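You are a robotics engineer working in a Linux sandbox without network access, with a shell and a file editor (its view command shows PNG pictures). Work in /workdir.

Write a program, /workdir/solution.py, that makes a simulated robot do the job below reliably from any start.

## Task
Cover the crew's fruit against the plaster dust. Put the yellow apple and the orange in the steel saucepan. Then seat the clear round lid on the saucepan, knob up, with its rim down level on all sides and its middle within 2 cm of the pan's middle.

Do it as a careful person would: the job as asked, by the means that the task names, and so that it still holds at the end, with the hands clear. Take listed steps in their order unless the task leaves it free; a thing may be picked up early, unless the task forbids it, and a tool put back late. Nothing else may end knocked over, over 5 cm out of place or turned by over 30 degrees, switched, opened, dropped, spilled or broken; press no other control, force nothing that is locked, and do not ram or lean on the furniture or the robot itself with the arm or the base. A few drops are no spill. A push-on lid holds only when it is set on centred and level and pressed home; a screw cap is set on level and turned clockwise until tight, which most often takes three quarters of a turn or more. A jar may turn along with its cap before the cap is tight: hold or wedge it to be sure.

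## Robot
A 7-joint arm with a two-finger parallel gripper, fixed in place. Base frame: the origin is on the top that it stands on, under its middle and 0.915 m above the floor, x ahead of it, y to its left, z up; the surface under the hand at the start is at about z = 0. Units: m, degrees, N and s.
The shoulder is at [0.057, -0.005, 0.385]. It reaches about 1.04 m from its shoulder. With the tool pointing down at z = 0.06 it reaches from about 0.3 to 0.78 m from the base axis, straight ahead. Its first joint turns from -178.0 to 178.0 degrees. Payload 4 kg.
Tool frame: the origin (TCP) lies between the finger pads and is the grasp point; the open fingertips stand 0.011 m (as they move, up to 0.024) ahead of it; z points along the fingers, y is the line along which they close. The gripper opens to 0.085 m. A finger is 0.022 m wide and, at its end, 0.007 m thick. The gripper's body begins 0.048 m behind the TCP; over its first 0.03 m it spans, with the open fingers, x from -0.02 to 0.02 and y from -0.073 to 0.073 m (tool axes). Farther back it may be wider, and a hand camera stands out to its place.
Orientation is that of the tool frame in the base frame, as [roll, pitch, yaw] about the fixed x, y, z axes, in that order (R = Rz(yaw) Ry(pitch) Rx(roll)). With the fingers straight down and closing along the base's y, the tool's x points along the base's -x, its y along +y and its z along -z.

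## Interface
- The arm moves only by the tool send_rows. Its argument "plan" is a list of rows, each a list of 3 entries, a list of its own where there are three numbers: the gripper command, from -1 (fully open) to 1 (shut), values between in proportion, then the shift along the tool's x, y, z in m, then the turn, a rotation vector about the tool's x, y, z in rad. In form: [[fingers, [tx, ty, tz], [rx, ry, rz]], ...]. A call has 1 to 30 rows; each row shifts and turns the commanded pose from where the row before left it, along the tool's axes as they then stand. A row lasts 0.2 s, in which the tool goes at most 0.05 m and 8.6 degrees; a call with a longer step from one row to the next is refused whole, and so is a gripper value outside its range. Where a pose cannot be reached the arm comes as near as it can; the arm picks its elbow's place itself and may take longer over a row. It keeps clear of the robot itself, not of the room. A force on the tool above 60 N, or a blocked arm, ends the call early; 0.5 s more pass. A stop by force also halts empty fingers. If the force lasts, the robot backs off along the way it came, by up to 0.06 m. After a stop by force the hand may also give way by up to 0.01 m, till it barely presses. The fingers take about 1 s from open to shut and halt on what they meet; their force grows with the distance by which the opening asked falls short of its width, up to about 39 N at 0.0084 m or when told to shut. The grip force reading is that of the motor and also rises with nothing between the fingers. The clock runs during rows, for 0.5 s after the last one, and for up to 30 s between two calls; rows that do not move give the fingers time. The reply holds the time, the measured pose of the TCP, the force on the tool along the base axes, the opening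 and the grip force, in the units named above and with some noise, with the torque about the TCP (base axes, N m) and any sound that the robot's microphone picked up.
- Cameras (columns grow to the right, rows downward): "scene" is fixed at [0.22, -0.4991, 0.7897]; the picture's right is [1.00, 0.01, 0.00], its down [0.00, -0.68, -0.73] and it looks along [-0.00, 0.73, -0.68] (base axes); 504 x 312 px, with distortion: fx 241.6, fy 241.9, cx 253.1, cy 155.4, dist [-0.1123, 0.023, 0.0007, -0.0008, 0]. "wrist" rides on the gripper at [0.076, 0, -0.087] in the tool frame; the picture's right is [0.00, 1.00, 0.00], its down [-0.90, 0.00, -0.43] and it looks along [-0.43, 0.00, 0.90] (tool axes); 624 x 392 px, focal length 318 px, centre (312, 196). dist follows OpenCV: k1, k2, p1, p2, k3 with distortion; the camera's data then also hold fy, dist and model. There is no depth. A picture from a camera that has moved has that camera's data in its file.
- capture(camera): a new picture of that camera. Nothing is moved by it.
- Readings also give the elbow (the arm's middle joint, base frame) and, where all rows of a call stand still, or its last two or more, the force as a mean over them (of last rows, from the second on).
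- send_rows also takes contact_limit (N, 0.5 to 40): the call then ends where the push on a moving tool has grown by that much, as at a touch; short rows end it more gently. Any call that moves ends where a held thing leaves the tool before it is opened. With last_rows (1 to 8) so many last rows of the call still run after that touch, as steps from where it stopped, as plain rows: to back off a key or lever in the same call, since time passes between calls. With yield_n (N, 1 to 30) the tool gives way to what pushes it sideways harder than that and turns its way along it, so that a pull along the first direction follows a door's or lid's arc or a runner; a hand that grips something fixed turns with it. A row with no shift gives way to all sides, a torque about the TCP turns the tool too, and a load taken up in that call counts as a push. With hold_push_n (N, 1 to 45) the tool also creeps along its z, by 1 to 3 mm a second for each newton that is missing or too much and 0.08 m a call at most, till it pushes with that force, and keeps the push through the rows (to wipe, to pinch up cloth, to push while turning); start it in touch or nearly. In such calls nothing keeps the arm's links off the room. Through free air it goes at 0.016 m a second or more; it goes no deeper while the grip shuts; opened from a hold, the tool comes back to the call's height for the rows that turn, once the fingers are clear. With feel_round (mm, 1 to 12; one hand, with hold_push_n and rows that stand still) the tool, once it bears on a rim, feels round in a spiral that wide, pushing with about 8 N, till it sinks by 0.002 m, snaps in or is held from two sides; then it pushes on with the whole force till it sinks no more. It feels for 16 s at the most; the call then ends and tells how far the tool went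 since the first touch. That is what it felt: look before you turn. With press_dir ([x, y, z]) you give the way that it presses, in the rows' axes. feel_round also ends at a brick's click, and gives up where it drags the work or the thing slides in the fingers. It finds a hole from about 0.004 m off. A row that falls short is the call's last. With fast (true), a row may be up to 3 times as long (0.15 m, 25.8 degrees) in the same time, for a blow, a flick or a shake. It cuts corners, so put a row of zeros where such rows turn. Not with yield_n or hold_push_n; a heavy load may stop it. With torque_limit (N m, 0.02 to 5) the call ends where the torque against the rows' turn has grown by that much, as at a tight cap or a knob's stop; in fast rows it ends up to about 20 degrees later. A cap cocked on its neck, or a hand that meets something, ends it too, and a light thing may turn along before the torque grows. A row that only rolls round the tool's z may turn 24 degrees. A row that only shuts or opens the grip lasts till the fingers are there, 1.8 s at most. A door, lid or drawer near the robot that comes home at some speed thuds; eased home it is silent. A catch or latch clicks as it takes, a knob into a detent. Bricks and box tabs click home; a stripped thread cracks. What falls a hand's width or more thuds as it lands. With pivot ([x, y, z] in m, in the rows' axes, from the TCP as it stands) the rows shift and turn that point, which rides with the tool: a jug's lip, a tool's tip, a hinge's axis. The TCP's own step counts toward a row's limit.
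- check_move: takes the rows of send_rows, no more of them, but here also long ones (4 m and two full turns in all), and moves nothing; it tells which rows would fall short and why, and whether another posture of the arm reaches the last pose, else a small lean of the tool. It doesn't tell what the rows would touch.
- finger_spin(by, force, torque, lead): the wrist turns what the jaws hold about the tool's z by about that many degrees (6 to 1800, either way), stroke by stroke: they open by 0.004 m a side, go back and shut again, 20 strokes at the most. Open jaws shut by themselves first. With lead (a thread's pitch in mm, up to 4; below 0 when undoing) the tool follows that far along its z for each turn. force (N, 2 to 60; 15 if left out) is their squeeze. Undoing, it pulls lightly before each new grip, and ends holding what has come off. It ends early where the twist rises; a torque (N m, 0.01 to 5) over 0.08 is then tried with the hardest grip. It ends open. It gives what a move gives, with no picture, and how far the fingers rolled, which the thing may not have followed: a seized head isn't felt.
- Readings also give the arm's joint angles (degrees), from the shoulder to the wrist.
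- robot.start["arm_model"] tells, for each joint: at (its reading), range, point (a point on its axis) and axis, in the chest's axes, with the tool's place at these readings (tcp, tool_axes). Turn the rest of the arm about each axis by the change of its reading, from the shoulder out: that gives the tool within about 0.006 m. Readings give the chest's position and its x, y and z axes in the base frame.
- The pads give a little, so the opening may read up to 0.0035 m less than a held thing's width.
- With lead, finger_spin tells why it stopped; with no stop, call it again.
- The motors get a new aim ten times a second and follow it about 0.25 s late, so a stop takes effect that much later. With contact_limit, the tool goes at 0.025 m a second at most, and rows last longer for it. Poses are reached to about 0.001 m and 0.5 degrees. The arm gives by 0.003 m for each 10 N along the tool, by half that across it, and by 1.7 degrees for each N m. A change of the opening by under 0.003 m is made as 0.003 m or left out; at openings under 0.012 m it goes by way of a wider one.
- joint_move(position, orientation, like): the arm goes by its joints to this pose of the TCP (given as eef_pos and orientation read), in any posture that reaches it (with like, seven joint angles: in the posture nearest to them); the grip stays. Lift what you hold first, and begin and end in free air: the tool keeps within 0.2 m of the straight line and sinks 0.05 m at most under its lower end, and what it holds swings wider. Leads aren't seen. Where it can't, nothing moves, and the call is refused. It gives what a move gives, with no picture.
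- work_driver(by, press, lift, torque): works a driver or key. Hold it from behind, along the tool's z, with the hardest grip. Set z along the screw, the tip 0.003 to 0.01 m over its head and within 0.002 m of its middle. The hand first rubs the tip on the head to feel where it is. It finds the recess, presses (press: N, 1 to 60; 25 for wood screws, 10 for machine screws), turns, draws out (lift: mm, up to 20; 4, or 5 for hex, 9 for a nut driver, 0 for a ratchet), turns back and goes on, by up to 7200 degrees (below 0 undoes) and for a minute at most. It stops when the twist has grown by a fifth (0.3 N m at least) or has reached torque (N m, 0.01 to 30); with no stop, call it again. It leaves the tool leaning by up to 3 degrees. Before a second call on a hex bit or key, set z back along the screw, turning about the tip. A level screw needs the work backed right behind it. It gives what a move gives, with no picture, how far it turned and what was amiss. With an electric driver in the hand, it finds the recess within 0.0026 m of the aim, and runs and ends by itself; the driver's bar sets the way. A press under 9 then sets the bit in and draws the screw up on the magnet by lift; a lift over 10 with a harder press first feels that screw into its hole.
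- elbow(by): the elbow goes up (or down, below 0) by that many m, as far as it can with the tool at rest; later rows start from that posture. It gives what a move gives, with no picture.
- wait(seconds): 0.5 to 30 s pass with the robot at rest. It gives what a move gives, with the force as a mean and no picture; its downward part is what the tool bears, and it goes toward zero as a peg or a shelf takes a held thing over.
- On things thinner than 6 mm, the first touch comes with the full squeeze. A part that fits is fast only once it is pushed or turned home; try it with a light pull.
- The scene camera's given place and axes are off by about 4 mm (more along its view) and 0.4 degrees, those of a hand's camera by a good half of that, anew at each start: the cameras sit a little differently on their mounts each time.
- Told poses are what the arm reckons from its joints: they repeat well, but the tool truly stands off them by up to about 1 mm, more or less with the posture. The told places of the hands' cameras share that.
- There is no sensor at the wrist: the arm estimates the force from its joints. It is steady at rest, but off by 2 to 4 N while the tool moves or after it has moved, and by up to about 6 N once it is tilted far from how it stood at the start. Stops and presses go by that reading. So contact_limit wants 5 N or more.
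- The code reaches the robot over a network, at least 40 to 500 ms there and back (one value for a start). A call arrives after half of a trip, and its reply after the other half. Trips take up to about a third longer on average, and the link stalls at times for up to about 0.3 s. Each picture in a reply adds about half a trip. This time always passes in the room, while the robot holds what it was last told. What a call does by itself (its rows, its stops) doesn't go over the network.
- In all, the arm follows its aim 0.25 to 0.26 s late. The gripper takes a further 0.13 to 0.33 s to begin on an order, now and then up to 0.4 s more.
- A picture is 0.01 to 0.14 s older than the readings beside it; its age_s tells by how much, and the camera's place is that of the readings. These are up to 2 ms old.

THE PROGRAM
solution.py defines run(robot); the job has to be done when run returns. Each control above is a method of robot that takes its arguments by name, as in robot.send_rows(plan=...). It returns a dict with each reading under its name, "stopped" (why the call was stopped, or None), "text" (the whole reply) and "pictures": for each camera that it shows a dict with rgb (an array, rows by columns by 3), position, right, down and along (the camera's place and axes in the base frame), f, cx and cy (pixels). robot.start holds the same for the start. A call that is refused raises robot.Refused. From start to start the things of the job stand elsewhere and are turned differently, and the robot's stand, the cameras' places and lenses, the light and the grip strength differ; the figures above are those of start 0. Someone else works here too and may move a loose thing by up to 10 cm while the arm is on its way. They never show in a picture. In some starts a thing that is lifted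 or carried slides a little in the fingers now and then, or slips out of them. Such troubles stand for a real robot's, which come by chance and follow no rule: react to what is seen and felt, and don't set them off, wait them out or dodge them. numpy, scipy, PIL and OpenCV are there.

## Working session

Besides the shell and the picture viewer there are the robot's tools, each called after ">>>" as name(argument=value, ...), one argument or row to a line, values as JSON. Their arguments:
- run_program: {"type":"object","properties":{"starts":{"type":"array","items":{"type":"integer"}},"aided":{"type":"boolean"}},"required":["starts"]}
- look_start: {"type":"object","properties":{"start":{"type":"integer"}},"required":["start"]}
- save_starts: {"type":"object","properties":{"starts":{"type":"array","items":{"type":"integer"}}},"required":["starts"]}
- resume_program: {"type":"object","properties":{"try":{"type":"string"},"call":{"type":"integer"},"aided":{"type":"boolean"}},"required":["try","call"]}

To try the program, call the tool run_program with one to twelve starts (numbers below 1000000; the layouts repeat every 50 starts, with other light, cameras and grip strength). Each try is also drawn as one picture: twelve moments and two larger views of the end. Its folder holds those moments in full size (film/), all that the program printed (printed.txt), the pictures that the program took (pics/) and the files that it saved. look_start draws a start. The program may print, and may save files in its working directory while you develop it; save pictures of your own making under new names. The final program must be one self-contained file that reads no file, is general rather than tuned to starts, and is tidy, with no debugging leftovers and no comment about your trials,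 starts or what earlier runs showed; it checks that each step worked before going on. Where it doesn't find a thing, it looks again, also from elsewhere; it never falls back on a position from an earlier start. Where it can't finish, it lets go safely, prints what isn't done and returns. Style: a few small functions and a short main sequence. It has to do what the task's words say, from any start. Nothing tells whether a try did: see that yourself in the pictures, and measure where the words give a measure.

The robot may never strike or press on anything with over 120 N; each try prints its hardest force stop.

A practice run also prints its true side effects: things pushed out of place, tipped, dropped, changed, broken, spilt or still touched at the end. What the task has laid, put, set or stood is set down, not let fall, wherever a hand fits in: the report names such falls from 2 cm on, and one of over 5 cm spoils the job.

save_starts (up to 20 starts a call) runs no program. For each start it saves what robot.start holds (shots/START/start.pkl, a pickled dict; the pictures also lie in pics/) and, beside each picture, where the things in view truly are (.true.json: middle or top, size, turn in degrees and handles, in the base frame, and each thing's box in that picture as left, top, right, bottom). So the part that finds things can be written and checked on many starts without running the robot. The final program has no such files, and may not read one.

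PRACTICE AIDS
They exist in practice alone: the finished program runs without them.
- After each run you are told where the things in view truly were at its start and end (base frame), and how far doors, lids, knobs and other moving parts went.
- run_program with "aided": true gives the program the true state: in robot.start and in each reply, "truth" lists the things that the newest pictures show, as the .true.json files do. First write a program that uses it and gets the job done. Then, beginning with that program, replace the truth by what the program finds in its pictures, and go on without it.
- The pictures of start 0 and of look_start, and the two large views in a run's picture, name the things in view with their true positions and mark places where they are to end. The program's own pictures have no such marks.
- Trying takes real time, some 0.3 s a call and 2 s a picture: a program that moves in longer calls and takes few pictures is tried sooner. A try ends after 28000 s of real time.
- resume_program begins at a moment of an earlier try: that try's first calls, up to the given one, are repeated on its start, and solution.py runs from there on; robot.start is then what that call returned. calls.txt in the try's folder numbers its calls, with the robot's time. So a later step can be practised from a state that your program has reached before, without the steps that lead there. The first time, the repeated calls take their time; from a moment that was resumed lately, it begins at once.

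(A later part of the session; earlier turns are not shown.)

View /workdir/dev/v.png

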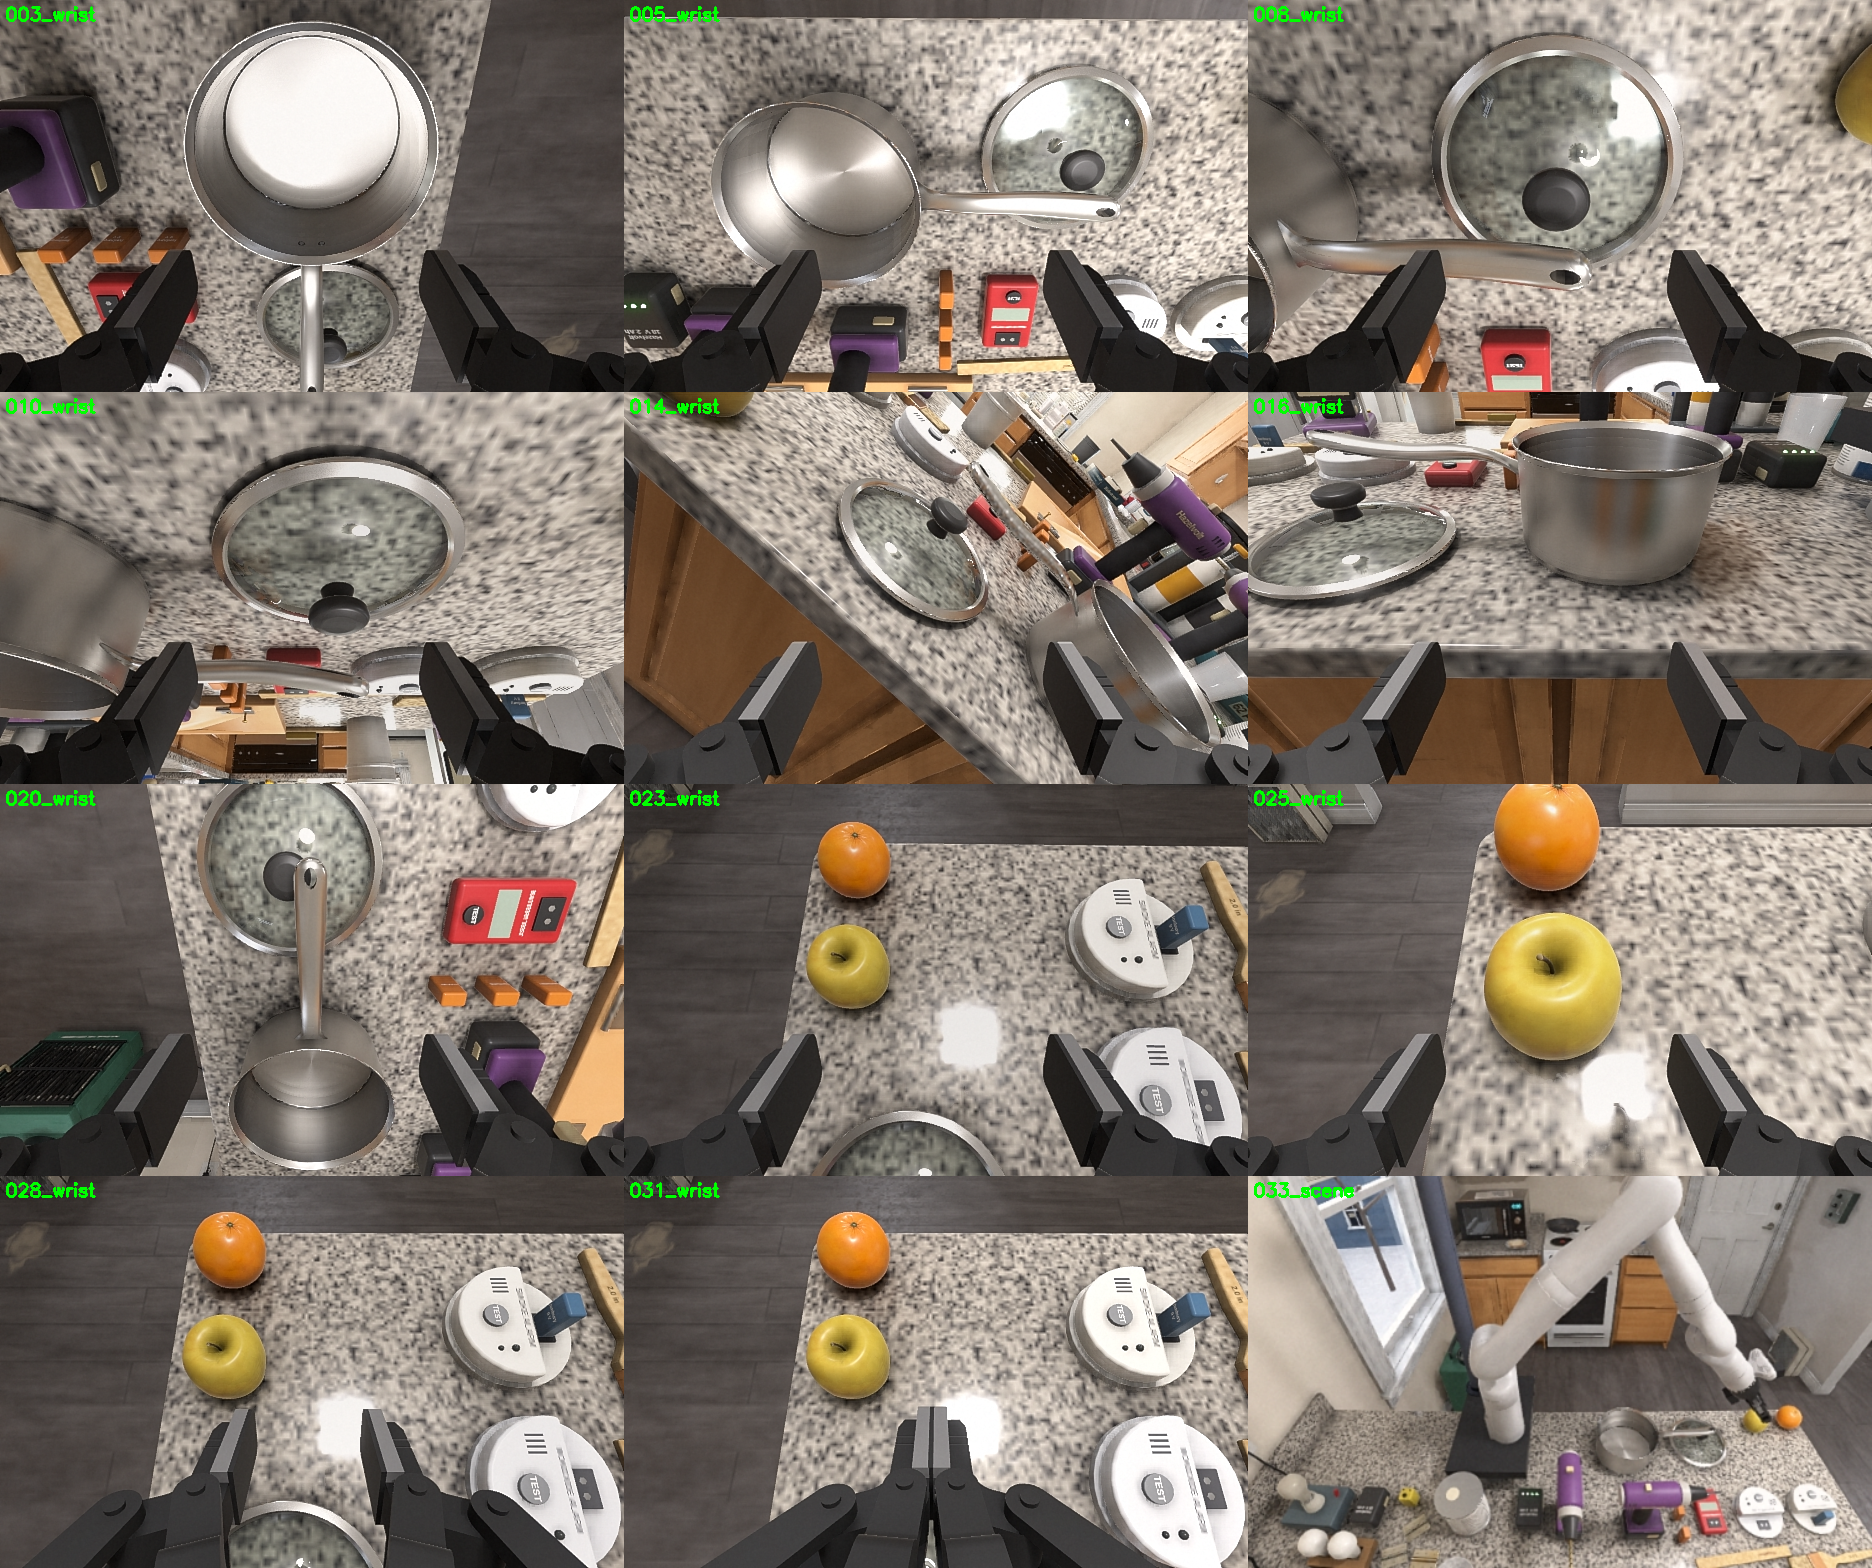

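View /workdir/runs/005_start0/film.png

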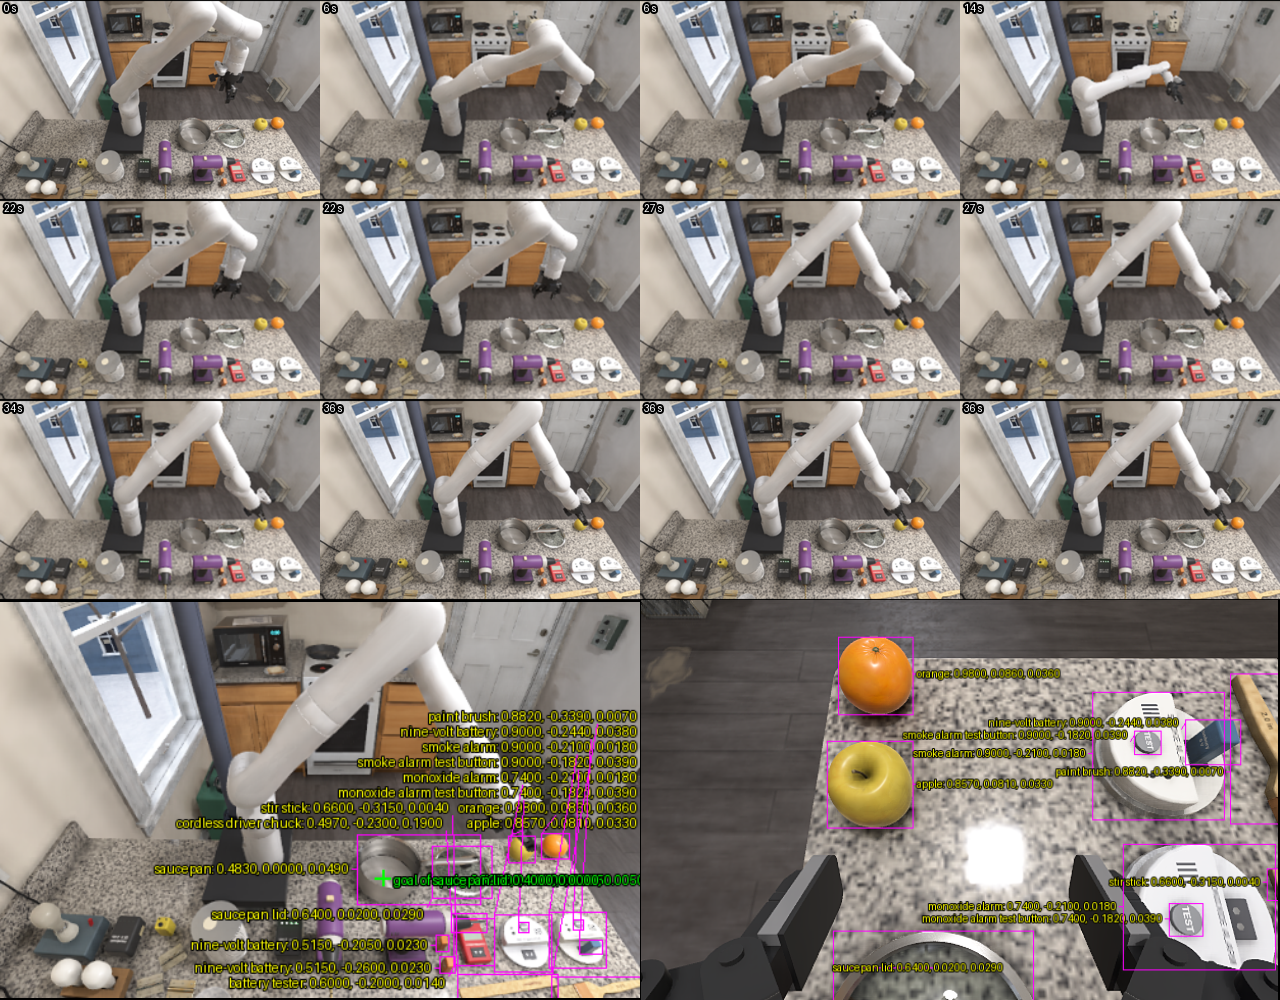

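```bash
cd /workdir; cat > dev/u.py <<'E'
import json,cv2,numpy as np,pickle
def load(f):
    c=json.load(open(f[:-4]+'.json'))
    c={k:(np.array(v,float) if isinstance(v,list) else v) for k,v in c.items()}
    c['rgb']=cv2.imread(f)[...,::-1].copy(); return c
def proj(c,P):
    d=np.asarray(P,float)-c['position']; z=d@c['along']; x=d@c['right']/z; y=d@c['down']/z
    if 'dist' in c:
        k1,k2,p1,p2,k3=c['dist']; r=x*x+y*y; s=1+r*(k1+r*(k2+r*k3))
        x,y=x*s+2*p1*x*y+p2*(r+2*x*x), y*s+p1*(r+2*y*y)+2*p2*x*y
    return np.stack([c['cx']+c['f']*x,c['cy']+c.get('fy',c['f'])*y],-1)
def ray(c,u,v):
    d=c['along']+c['right']*(u-c['cx'])/c['f']+c['down']*(v-c['cy'])/c['f']; return d/np.linalg.norm(d)
def circ(x,y,z,r,n=72):
    a=np.linspace(0,2*np.pi,n,endpoint=False); return np.c_[x+r*np.cos(a),y+r*np.sin(a),np.full(n,z)]
def crop(c,box,s,pts=()):
    x0,y0,x1,y1=box
    im=cv2.resize(c['rgb'][y0:y1,x0:x1,::-1],None,fx=s,fy=s,interpolation=cv2.INTER_CUBIC)
    for P,col in pts:
        for u,v in proj(c,P): cv2.circle(im,(int(round((u-x0)*s)),int(round((v-y0)*s))),1,col,-1)
    return im
E
cat > dev/g1.py <<'E'
from u import *
R='../runs/005_start0/pics/'
pts=[(circ(.4,0,.097,.089),(0,0,255)),(circ(.4,0,.005,.075),(0,255,0)),(circ(.64,.02,.005,.09),(255,0,0)),(circ(.64,.02,.052,.02,24),(0,255,255)),
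 (np.c_[np.linspace(.49,.655,18),np.zeros(18),np.full(18,.085)],(255,0,255))]
a=crop(load(R+'016_wrist.png'),(0,10,500,230),3,pts)
b=crop(load(R+'008_wrist.png'),(160,20,450,300),2.6,pts)
c=crop(load(R+'003_wrist.png'),(165,5,452,285),2.6,pts)
bc=np.hstack([b,c]); W=max(a.shape[1],bc.shape[1])
pad=lambda i:np.pad(i,((0,0),(0,W-i.shape[1]),(0,0)))
cv2.imwrite('v.png',np.vstack([pad(a),pad(bc)]))
E
cd dev; python3 g1.py
```

```text
(no output)
```

View /workdir/dev/v.png

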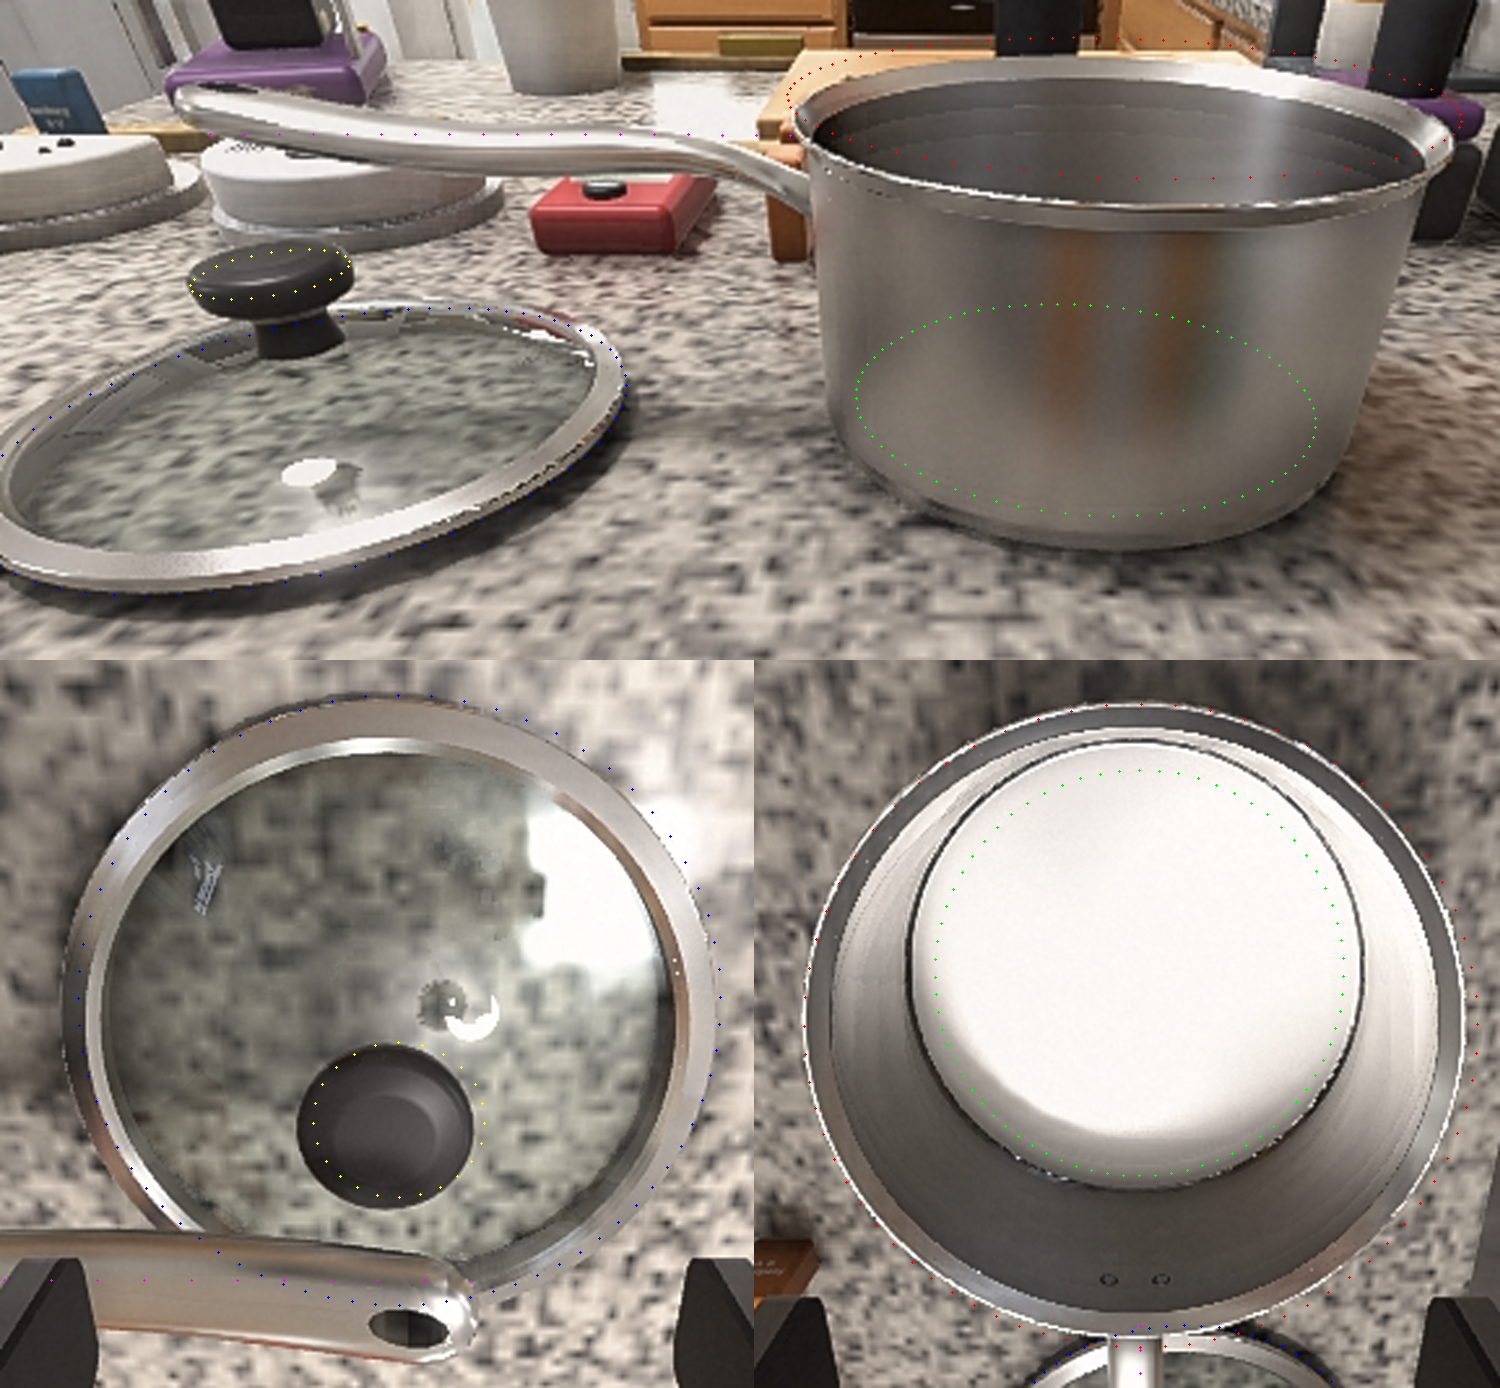

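```bash
cd /workdir/dev; cat > g2.py <<'E'
from u import *
from scipy.spatial.transform import Rotation as Rot
np.set_printoptions(precision=4,suppress=True,linewidth=200)
ims=[]
for s in range(40):
    d=pickle.load(open(f'../shots/{s}/start.pkl','rb')); c=d['pictures']['wrist']
    R=Rot.from_euler('xyz',d['orientation'],degrees=True).as_matrix()
    if s<14: print(s,R.T@(c['position']-d['eef_pos']),R.T@c['along'],R.T@c['right'],c['f'],c['cx'],c['cy'],[k for k in c if k not in('position','right','down','along','f','cx','cy','rgb','age_s')])
    im=c['rgb'][225:305,:,::-1]
    ims.append(np.hstack([im[:,140:215],im[:,405:480]]))
m=np.vstack([np.hstack(ims[i:i+5]) for i in range(0,40,5)])
cv2.imwrite('v.png',cv2.resize(m,None,fx=2,fy=2,interpolation=cv2.INTER_CUBIC))
E
python3 g2.py
```

```text
0 [ 0.0767 -0.0009 -0.0859] [-0.4301  0.0009  0.9028] [-0.001   1.     -0.0015] 317.7 312.0 196.0 []
1 [ 0.0761 -0.001  -0.0857] [-0.4301 -0.0005  0.9028] [-0.0002  1.      0.0004] 317.7 312.0 196.0 []
2 [ 0.0762 -0.001  -0.0856] [-0.4286 -0.0012  0.9034] [0.0013 1.     0.0019] 317.7 312.0 196.0 []
3 [ 0.0766  0.0001 -0.0858] [-0.4305 -0.0002  0.9026] [0.0002 1.     0.0003] 317.7 312.0 196.0 []
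4 [ 0.0756  0.0014 -0.0863] [-0.4323 -0.0006  0.9017] [0.0012 1.     0.0012] 317.7 312.0 196.0 []
5 [ 0.0744  0.0004 -0.0856] [-0.4299  0.0007  0.9029] [-0.0004  1.     -0.001 ] 317.7 312.0 196.0 []
6 [ 0.0752 -0.0013 -0.0858] [-0.4294  0.0001  0.9031] [0.0012 1.     0.0004] 317.7 312.0 196.0 []
7 [ 0.0766 -0.0006 -0.086 ] [-0.4311  0.0003  0.9023] [ 0.      1.     -0.0004] 317.7 312.0 196.0 []
8 [ 0.0768 -0.0004 -0.0859] [-0.4306  0.0006  0.9025] [ 0.0005  1.     -0.0004] 317.7 312.0 196.0 []
9 [ 0.075  -0.0001 -0.086 ] [-0.4299  0.0002  0.9029] [-0.0018  1.     -0.0009] 317.7 312.0 196.0 []
10 [ 0.0766  0.0009 -0.0857] [-0.4316 -0.0015  0.9021] [-0.0008  1.      0.0012] 317.7 312.0 196.0 []
11 [ 0.0741 -0.0001 -0.0856] [-0.4318  0.      0.9019] [0.0018 1.     0.0009] 317.7 312.0 196.0 []
12 [ 0.0768  0.0004 -0.0859] [-0.4312  0.0001  0.9023] [0.0004 1.     0.0002] 317.7 312.0 196.0 []
13 [ 0.0757  0.0012 -0.0857] [-0.4318  0.0015  0.9019] [ 0.0006  1.     -0.0013] 317.7 312.0 196.0 []
```

View /workdir/dev/v.png

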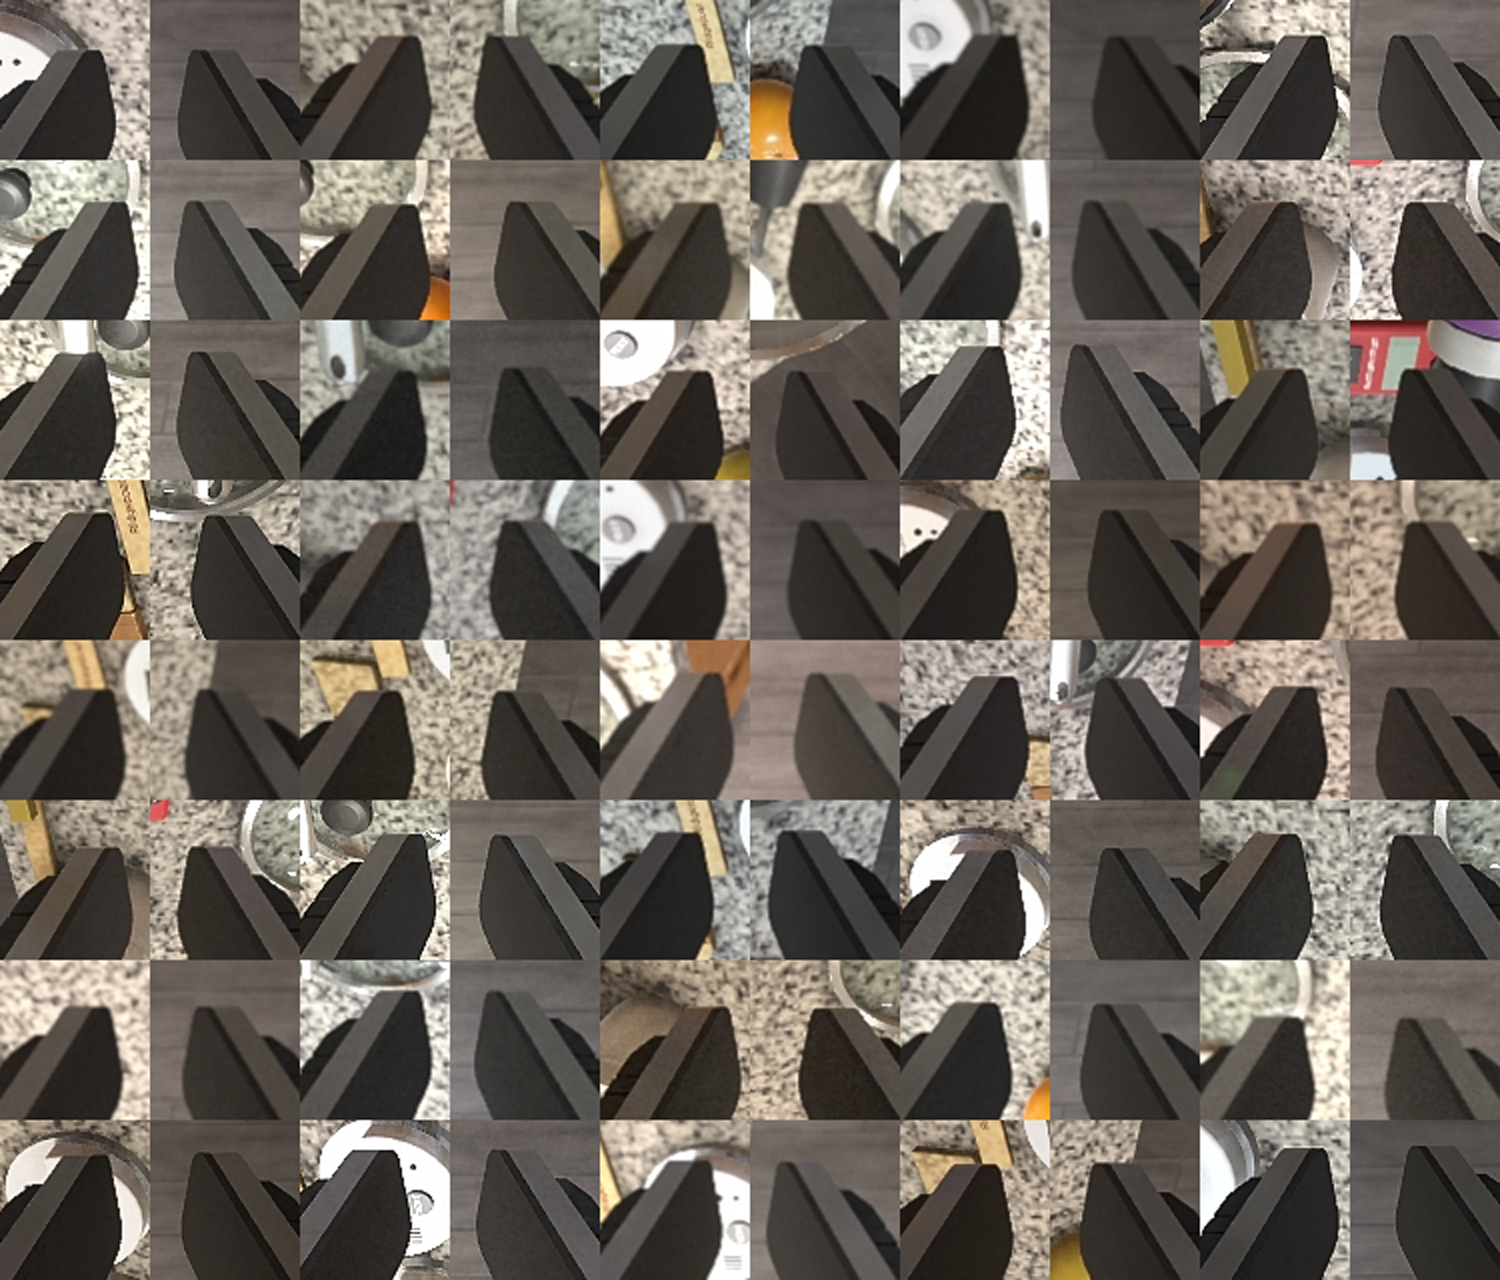

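```bash
cd /workdir; cat > dev/base.py <<'E'
import numpy as np, cv2, pickle, time
from scipy.spatial.transform import Rotation as Rot
np.set_printoptions(precision=4,suppress=True,linewidth=200)
UP=np.array([0,0,1.])
def unit(v):
    v=np.asarray(v,float); return v/np.linalg.norm(v)
def frame(z, x):
    z=unit(z); x=np.asarray(x,float); x=unit(x-z*(x@z)); return np.column_stack([x,np.cross(z,x),z])
def heading(a): return np.array([np.cos(np.radians(a)),np.sin(np.radians(a)),0])
def lean(yaw,tilt):
    """camera side towards yaw; tilt>0 points the fingers towards that side too"""
    h=heading(yaw); t=np.radians(tilt); return frame(h*np.sin(t)-UP*np.cos(t),h*np.cos(t)+UP*np.sin(t))
def pose_of(r):
    return np.array(r['eef_pos']), Rot.from_euler('xyz',r['orientation'],degrees=True).as_matrix()
class Arm:
    def __init__(s,robot):
        s.robot=robot; s.r=robot.start; s.p,s.R=pose_of(s.r); s.g=-1.0
    def rows(s,p,R,step=0.04,ang=7.5):
        rv=Rot.from_matrix(s.R.T@R).as_rotvec()
        n=max(1,int(np.ceil(max(np.linalg.norm(p-s.p)/step,np.degrees(np.linalg.norm(rv))/ang))))
        out=[];Rc=s.R
        for i in range(n):
            out.append([s.g,(Rc.T@(p-s.p)/n).tolist(),(rv/n).tolist()]); Rc=Rc@Rot.from_rotvec(rv/n).as_matrix()
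        return out
    def log(s,what,p,R):
        m,M=pose_of(s.r)
        print(what,p.round(3),'err',((m-p)*1000).round(1),'%.2f'%np.degrees(Rot.from_matrix(M.T@R).magnitude()),s.r['stopped'],'F',s.r['ft_force'],'o',s.r['opening'],s.r['grasp_force'],np.round(s.r['joint angles']).astype(int),'t',s.r['t'],[l for l in s.r['text'].split('\n') if 'sound' in l or 'hear' in l])
    def go(s,p,R=None,step=0.04,ang=7.5,**kw):
        p=np.asarray(p,float); R=s.R if R is None else R
        rows=s.rows(p,R,step,ang)
        for i in range(0,len(rows),30):
            s.r=s.robot.send_rows(plan=rows[i:i+30],**kw)
            if s.r['stopped']: break
        s.log('go',p,R)
        s.p,s.R=pose_of(s.r) if s.r['stopped'] else (p,R)
        return s.r
    def jump(s,p,R,like):
        s.r=s.robot.joint_move(position=list(map(float,p)),orientation=Rot.from_matrix(R).as_euler('xyz',degrees=True).tolist(),like=like)
        s.log('jump',np.array(p),R); s.p,s.R=np.array(p),R
    def grip(s,g):
        s.g=g; s.r=s.robot.send_rows(plan=[[g,[0,0,0],[0,0,0]]]); s.log('grip',s.p,s.R); return s.r
    def wait(s,t=0.5):
        s.r=s.robot.wait(seconds=t); s.log('wait',s.p,s.R)
    def cap(s,cam='wrist'):
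        r=s.robot.capture(camera=cam); s.T=getattr(s,'T',{})
        for t in r.get('truth',[]):
            if 'centre' in t and t['name'] in('apple','orange','saucepan','saucepan lid'): s.T[t['name']]=t
        c=r['pictures'][cam]; m,M=pose_of(s.r)
        print('  cap',M.T@(c['position']-m),[(t['name'],t['centre'],t['yaw'],t['tilt']) for t in r.get('truth',[]) if 'centre' in t and t['name'] in('apple','orange','saucepan','saucepan lid')])
        return c
E
cat dev/base.py > solution.py; cat >> solution.py <<'E'
def az(p): return np.degrees(np.arctan2(p[1],p[0]-0.06))
def tilt_for(p):
    for t in range(20,70):
        w=p-0.31*lean(az(p),t)[:,2]
        if np.linalg.norm(w-[0.06,0,0.385])<0.712: return t
    return 70
def run(robot):
    a=Arm(robot)
    a.cap('scene')
    y0=az(a.T['apple']['centre'])
    a.go([a.p[0],a.p[1],0.40])
    a.jump(0.5*heading(y0)+0.40*UP,lean(y0,25),[y0,20,0,90,0,40,0]); a.wait(); a.cap()
    P=a.T['saucepan']; pan=np.array(P['centre'])-0.083*heading(P['yaw']); pan[2]=0
    names=sorted(['apple','orange'],key=lambda n:np.hypot(*a.T[n]['centre'][:2]))
    for n,side in zip(names,(90,-90)):
        c=np.array(a.T[n]['centre']); R=lean(az(c),tilt_for(c)); print(n,tilt_for(c))
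        a.go(c-0.1*R[:,2]+0.12*UP,R); a.cap(); c=np.array(a.T[n]['centre']); R=lean(az(c),tilt_for(c))
        a.go(c-0.07*R[:,2],R); a.cap(); c=np.array(a.T[n]['centre'])
        a.go(c+0.002*UP,R,step=0.02); a.cap()
        a.grip(1); a.cap()
        a.go(a.p+0.02*UP,step=0.02); a.cap()
        a.go([a.p[0]-0.03,a.p[1],0.17])
        y=y0+side; R=lean(y,20); q=pan+0.04*heading(y)
        a.go(q+0.17*UP-0.03*heading(y),R); a.cap()
        a.go(q+0.09*UP-0.005*heading(y),R,step=0.02); a.wait()
        a.go(q+0.03*UP,R,step=0.005,contact_limit=6); a.wait(); a.cap()
        a.grip(-1); a.wait(); a.cap()
        a.go(a.p-0.12*R[:,2],step=0.02); a.cap()
        a.go(pan+0.2*UP,lean(y0,25)); a.cap()
    k=np.array(a.T['saucepan lid']['centre']); k[2]=0.052
    y=P['yaw']+90; R=lean(y,-28)
    a.go(k+0.2*UP+0.05*heading(y),lean(y,0)); a.cap()
    a.grip(-0.5)
    a.go(k-0.08*R[:,2],R); a.cap()
    a.go(k-0.006*R[:,2],R,step=0.01,contact_limit=8); a.cap()
    a.grip(1); a.cap()
    a.go(a.p+0.006*UP+0.0*heading(y),step=0.01); a.wait(); a.cap()
    a.go(a.p+0.02*heading(y)+0.02*heading(y-90),step=0.01)
    a.go(a.p+0.01*UP+0.04*heading(y)+0.06*heading(y-90),step=0.02); a.cap()
    a.go(a.p+0.11*UP,step=0.02); a.cap()
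    a.go(pan+0.18*UP,step=0.03); a.wait(); a.cap()
    a.go(pan+0.12*UP,step=0.005,contact_limit=6); a.wait(); a.cap()
    a.grip(-0.5); a.wait(); a.cap()
    a.go(a.p-0.1*R[:,2],step=0.02); a.cap()
    a.go(pan+0.25*UP,lean(y,20)); a.cap()
    a.go(pan+0.25*UP+0.22*heading(y),lean(y,-30));
    a.go(pan+0.12*UP+0.18*heading(y),lean(y,-55)); a.cap(); a.cap('scene')
E
```

```text
(no output)
```

>>> run_program(
  starts=[0],
  aided=true,
)

```text
start 0: the program ran to its end; ended at 113 s after 89 calls; force stops 0; side effects: none; picture: runs/006_start0/film.png
truly, at the start (base frame, m): apple middle [0.857, 0.081, 0.033], turned 122.0 degrees; saucepan top [0.4, 0.0, 0.005], turned 0.0 degrees; orange middle [0.98, 0.086, 0.036], turned 103.0 degrees; saucepan lid middle [0.64, 0.02, 0.029], turned -180.0 degrees; saucepan middle [0.483, 0.0, 0.049], turned 0.0 degrees; cordless driver chuck middle [0.497, -0.23, 0.19], turned to -0.0 degrees (shut 0.0, open 360.0); cordless driver direction switch middle [0.388, -0.23, 0.222], slid to 0.0 (shut 0.0, open 0.012); cordless driver middle [0.409, -0.23, 0.131], turned -90.0 degrees; nine-volt battery middle [0.515, -0.15, 0.023], turned -90.0 degrees; battery tester button middle [0.6, -0.16, 0.027], slid to -0.0 (shut 0.0, open 0.003); cordless drill direction switch middle [0.23, -0.188, 0.222], slid to 0.0 (shut 0.0, open 0.012); nine-volt battery middle [0.515, -0.205, 0.023], turned -90.0 degrees; battery tester middle [0.6, -0.2, 0.014], turned -180.0 degrees; battery pack middle [0.414, -0.23, 0.023], turned -90.0 degrees; cordless drill middle [0.23, -0.209, 0.131], turned -180.0 degrees; monoxide alarm test button middle [0.74, -0.182, 0.039], slid to -0.0 (shut 0.0, open 0.003)
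truly, at the end (base frame, m): apple middle [0.394, 0.037, 0.038], turned -147.0 degrees; orange middle [0.407, -0.043, 0.042], turned 10.0 degrees; saucepan lid middle [0.399, -0.002, 0.115], turned -180.0 degrees; saucepan middle [0.481, 0.0, 0.049], turned 1.0 degrees; battery tester button middle [0.6, -0.16, 0.027], slid to -0.0 (shut 0.0, open 0.003); cordless driver middle [0.409, -0.23, 0.131], turned -90.0 degrees; cordless driver trigger middle [0.43, -0.23, 0.142], slid to -0.0 (shut 0.0, open 0.007); nine-volt battery middle [0.515, -0.205, 0.023], turned -90.0 degrees; cordless drill direction switch middle [0.23, -0.188, 0.222], slid to 0.0 (shut 0.0, open 0.012); battery pack middle [0.414, -0.23, 0.023], turned -90.0 degrees; cordless driver direction switch middle [0.388, -0.23, 0.222], slid to 0.0 (shut 0.0, open 0.012); cordless drill middle [0.23, -0.209, 0.131], turned -180.0 degrees; cordless driver chuck middle [0.497, -0.23, 0.19], turned to -0.0 degrees (shut 0.0, open 360.0); battery pack middle [0.23, -0.214, 0.023], turned -180.0 degrees; battery tester middle [0.6, -0.2, 0.014], turned -180.0 degrees
truly, parts that move: cordless driver chuck turns from 0 (shut) to 360 (open) degrees: -0 at the start, -0 to -0 on the way, -0 at the end; cordless driver direction switch slides from 0 (shut) to 12 (open) mm: 0 at the start, 0 to 0 on the way, 0 at the end; battery tester button slides from 0 (shut) to 3 (open) mm: -0 at the start, -0 to -0 on the way, -0 at the end; cordless drill direction switch slides from 0 (shut) to 12 (open) mm: 0 at the start, 0 to 0 on the way, 0 at the end; monoxide alarm test button slides from 0 (shut) to 3 (open) mm: -0 at the start, -0 to -0 on the way, -0 at the end; cordless driver trigger slides from 0 (shut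) to 7 (open) mm: -0 at the start, -0 to -0 on the way, -0 at the end; smoke alarm test button slides from 0 (shut) to 3 (open) mm: -0 at the start, -0 to -0 on the way, -0 at the end; cordless drill chuck turns from 0 (shut) to 360 (open) degrees: -0 at the start, -0 to -0 on the way, -0 at the end
0.049], 1.0, 0)]
go [0.4  0.   0.12] err [-0.8 -1.3 28. ] 0.29 stopped in row 8: the force on the tool changed by as much as was asked; the commanded pose now lies on the row's line, as far along as the tool got F [2.1, -2.8, 0.3] o 0.0407 37.5 [-19  64 -68 120  74  88  -2] t 102.3 []
wait [ 0.399 -0.001  0.148] err [-0.1  0.   0. ] 0.10 None F [2.1, -2.9, 0.0] o 0.0407 38.0 [-19  64 -68 120  74  88  -2] t 103.3 []
  cap [ 0.0757 -0.0009 -0.0856] [('apple', [0.394, 0.037, 0.038], -147.0, 0), ('orange', [0.407, -0.043, 0.042], 10.0, 30), ('saucepan lid', [0.4, -0.002, 0.119], 180.0, 0), ('saucepan', [0.481, 0.0, 0.049], 1.0, 0)]
grip [ 0.399 -0.001  0.148] err [0. 0. 0.] 0.10 None F [2.3, -2.5, 2.8] o 0.0636 0.1 [-19  64 -68 120  74  88  -2] t 104.8 []
wait [ 0.399 -0.001  0.148] err [-0.1  0.  -0.1] 0.10 None F [2.3, -2.6, 2.8] o 0.0636 0.0 [-19  64 -68 120  74  88  -2] t 105.8 []
  cap [ 0.0757 -0.0009 -0.0857] [('apple', [0.394, 0.037, 0.038], -147.0, 0), ('orange', [0.407, -0.043, 0.042], 10.0, 30), ('saucepan lid', [0.399, -0.002, 0.115], -180.0, 0), ('saucepan', [0.481, 0.0, 0.049], 1.0, 0)]
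go [0.399 0.046 0.236] err [ 0.2 -0.6  0.7] 0.22 None F [2.3, -2.6, 2.0] o 0.0636 0.0 [-16  55 -76 113  62  94   3] t 107.5 []
  cap [ 0.0755 -0.0012 -0.0856] [('apple', [0.394, 0.037, 0.038], -147.0, 0), ('orange', [0.407, -0.043, 0.042], 10.0, 30), ('saucepan lid', [0.399, -0.002, 0.115], -180.0, 0), ('saucepan', [0.481, 0.0, 0.049], 1.0, 0)]
go [0.4  0.   0.25] err [ 0.5 -0.3  0.5] 0.42 None F [1.6, -1.8, 0.0] o 0.0636 0.1 [ -64   74 -104  116   58   78   35] t 109.6 []
  cap [ 0.0745 -0.0011 -0.086 ] [('apple', [0.394, 0.037, 0.038], -147.0, 0), ('orange', [0.407, -0.043, 0.042], 10.0, 30), ('saucepan lid', [0.399, -0.002, 0.115], -180.0, 0), ('saucepan', [0.481, 0.0, 0.049], 1.0, 0)]
go [0.4  0.22 0.25] err [ 0.4 -0.4  1.1] 0.28 None F [2.4, -2.1, 2.4] o 0.0636 0.0 [ 14  58 -68  89  56 102  -1] t 111.6 []
go [0.4  0.18 0.12] err [ 0.1 -0.4  0.8] 0.23 None F [3.7, -4.2, 4.5] o 0.0636 0.0 [ 31  74 -40  82  57 102  -1] t 113.1 []
  cap [ 0.0766 -0.0007 -0.0852] [('apple', [0.394, 0.037, 0.038], -147.0, 0), ('orange', [0.407, -0.043, 0.042], 10.0, 30), ('saucepan lid', [0.399, -0.002, 0.115], -180.0, 0), ('saucepan', [0.481, 0.0, 0.049], 1.0, 0)]
  cap [-0.9374 -0.1798  0.1716] [('apple', [0.394, 0.037, 0.038], -147.0, 0), ('orange', [0.407, -0.043, 0.042], 10.0, 30), ('saucepan lid', [0.399, -0.002, 0.115], -180.0, 0), ('saucepan', [0.481, 0.0, 0.049], 1.0, 0)]
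```

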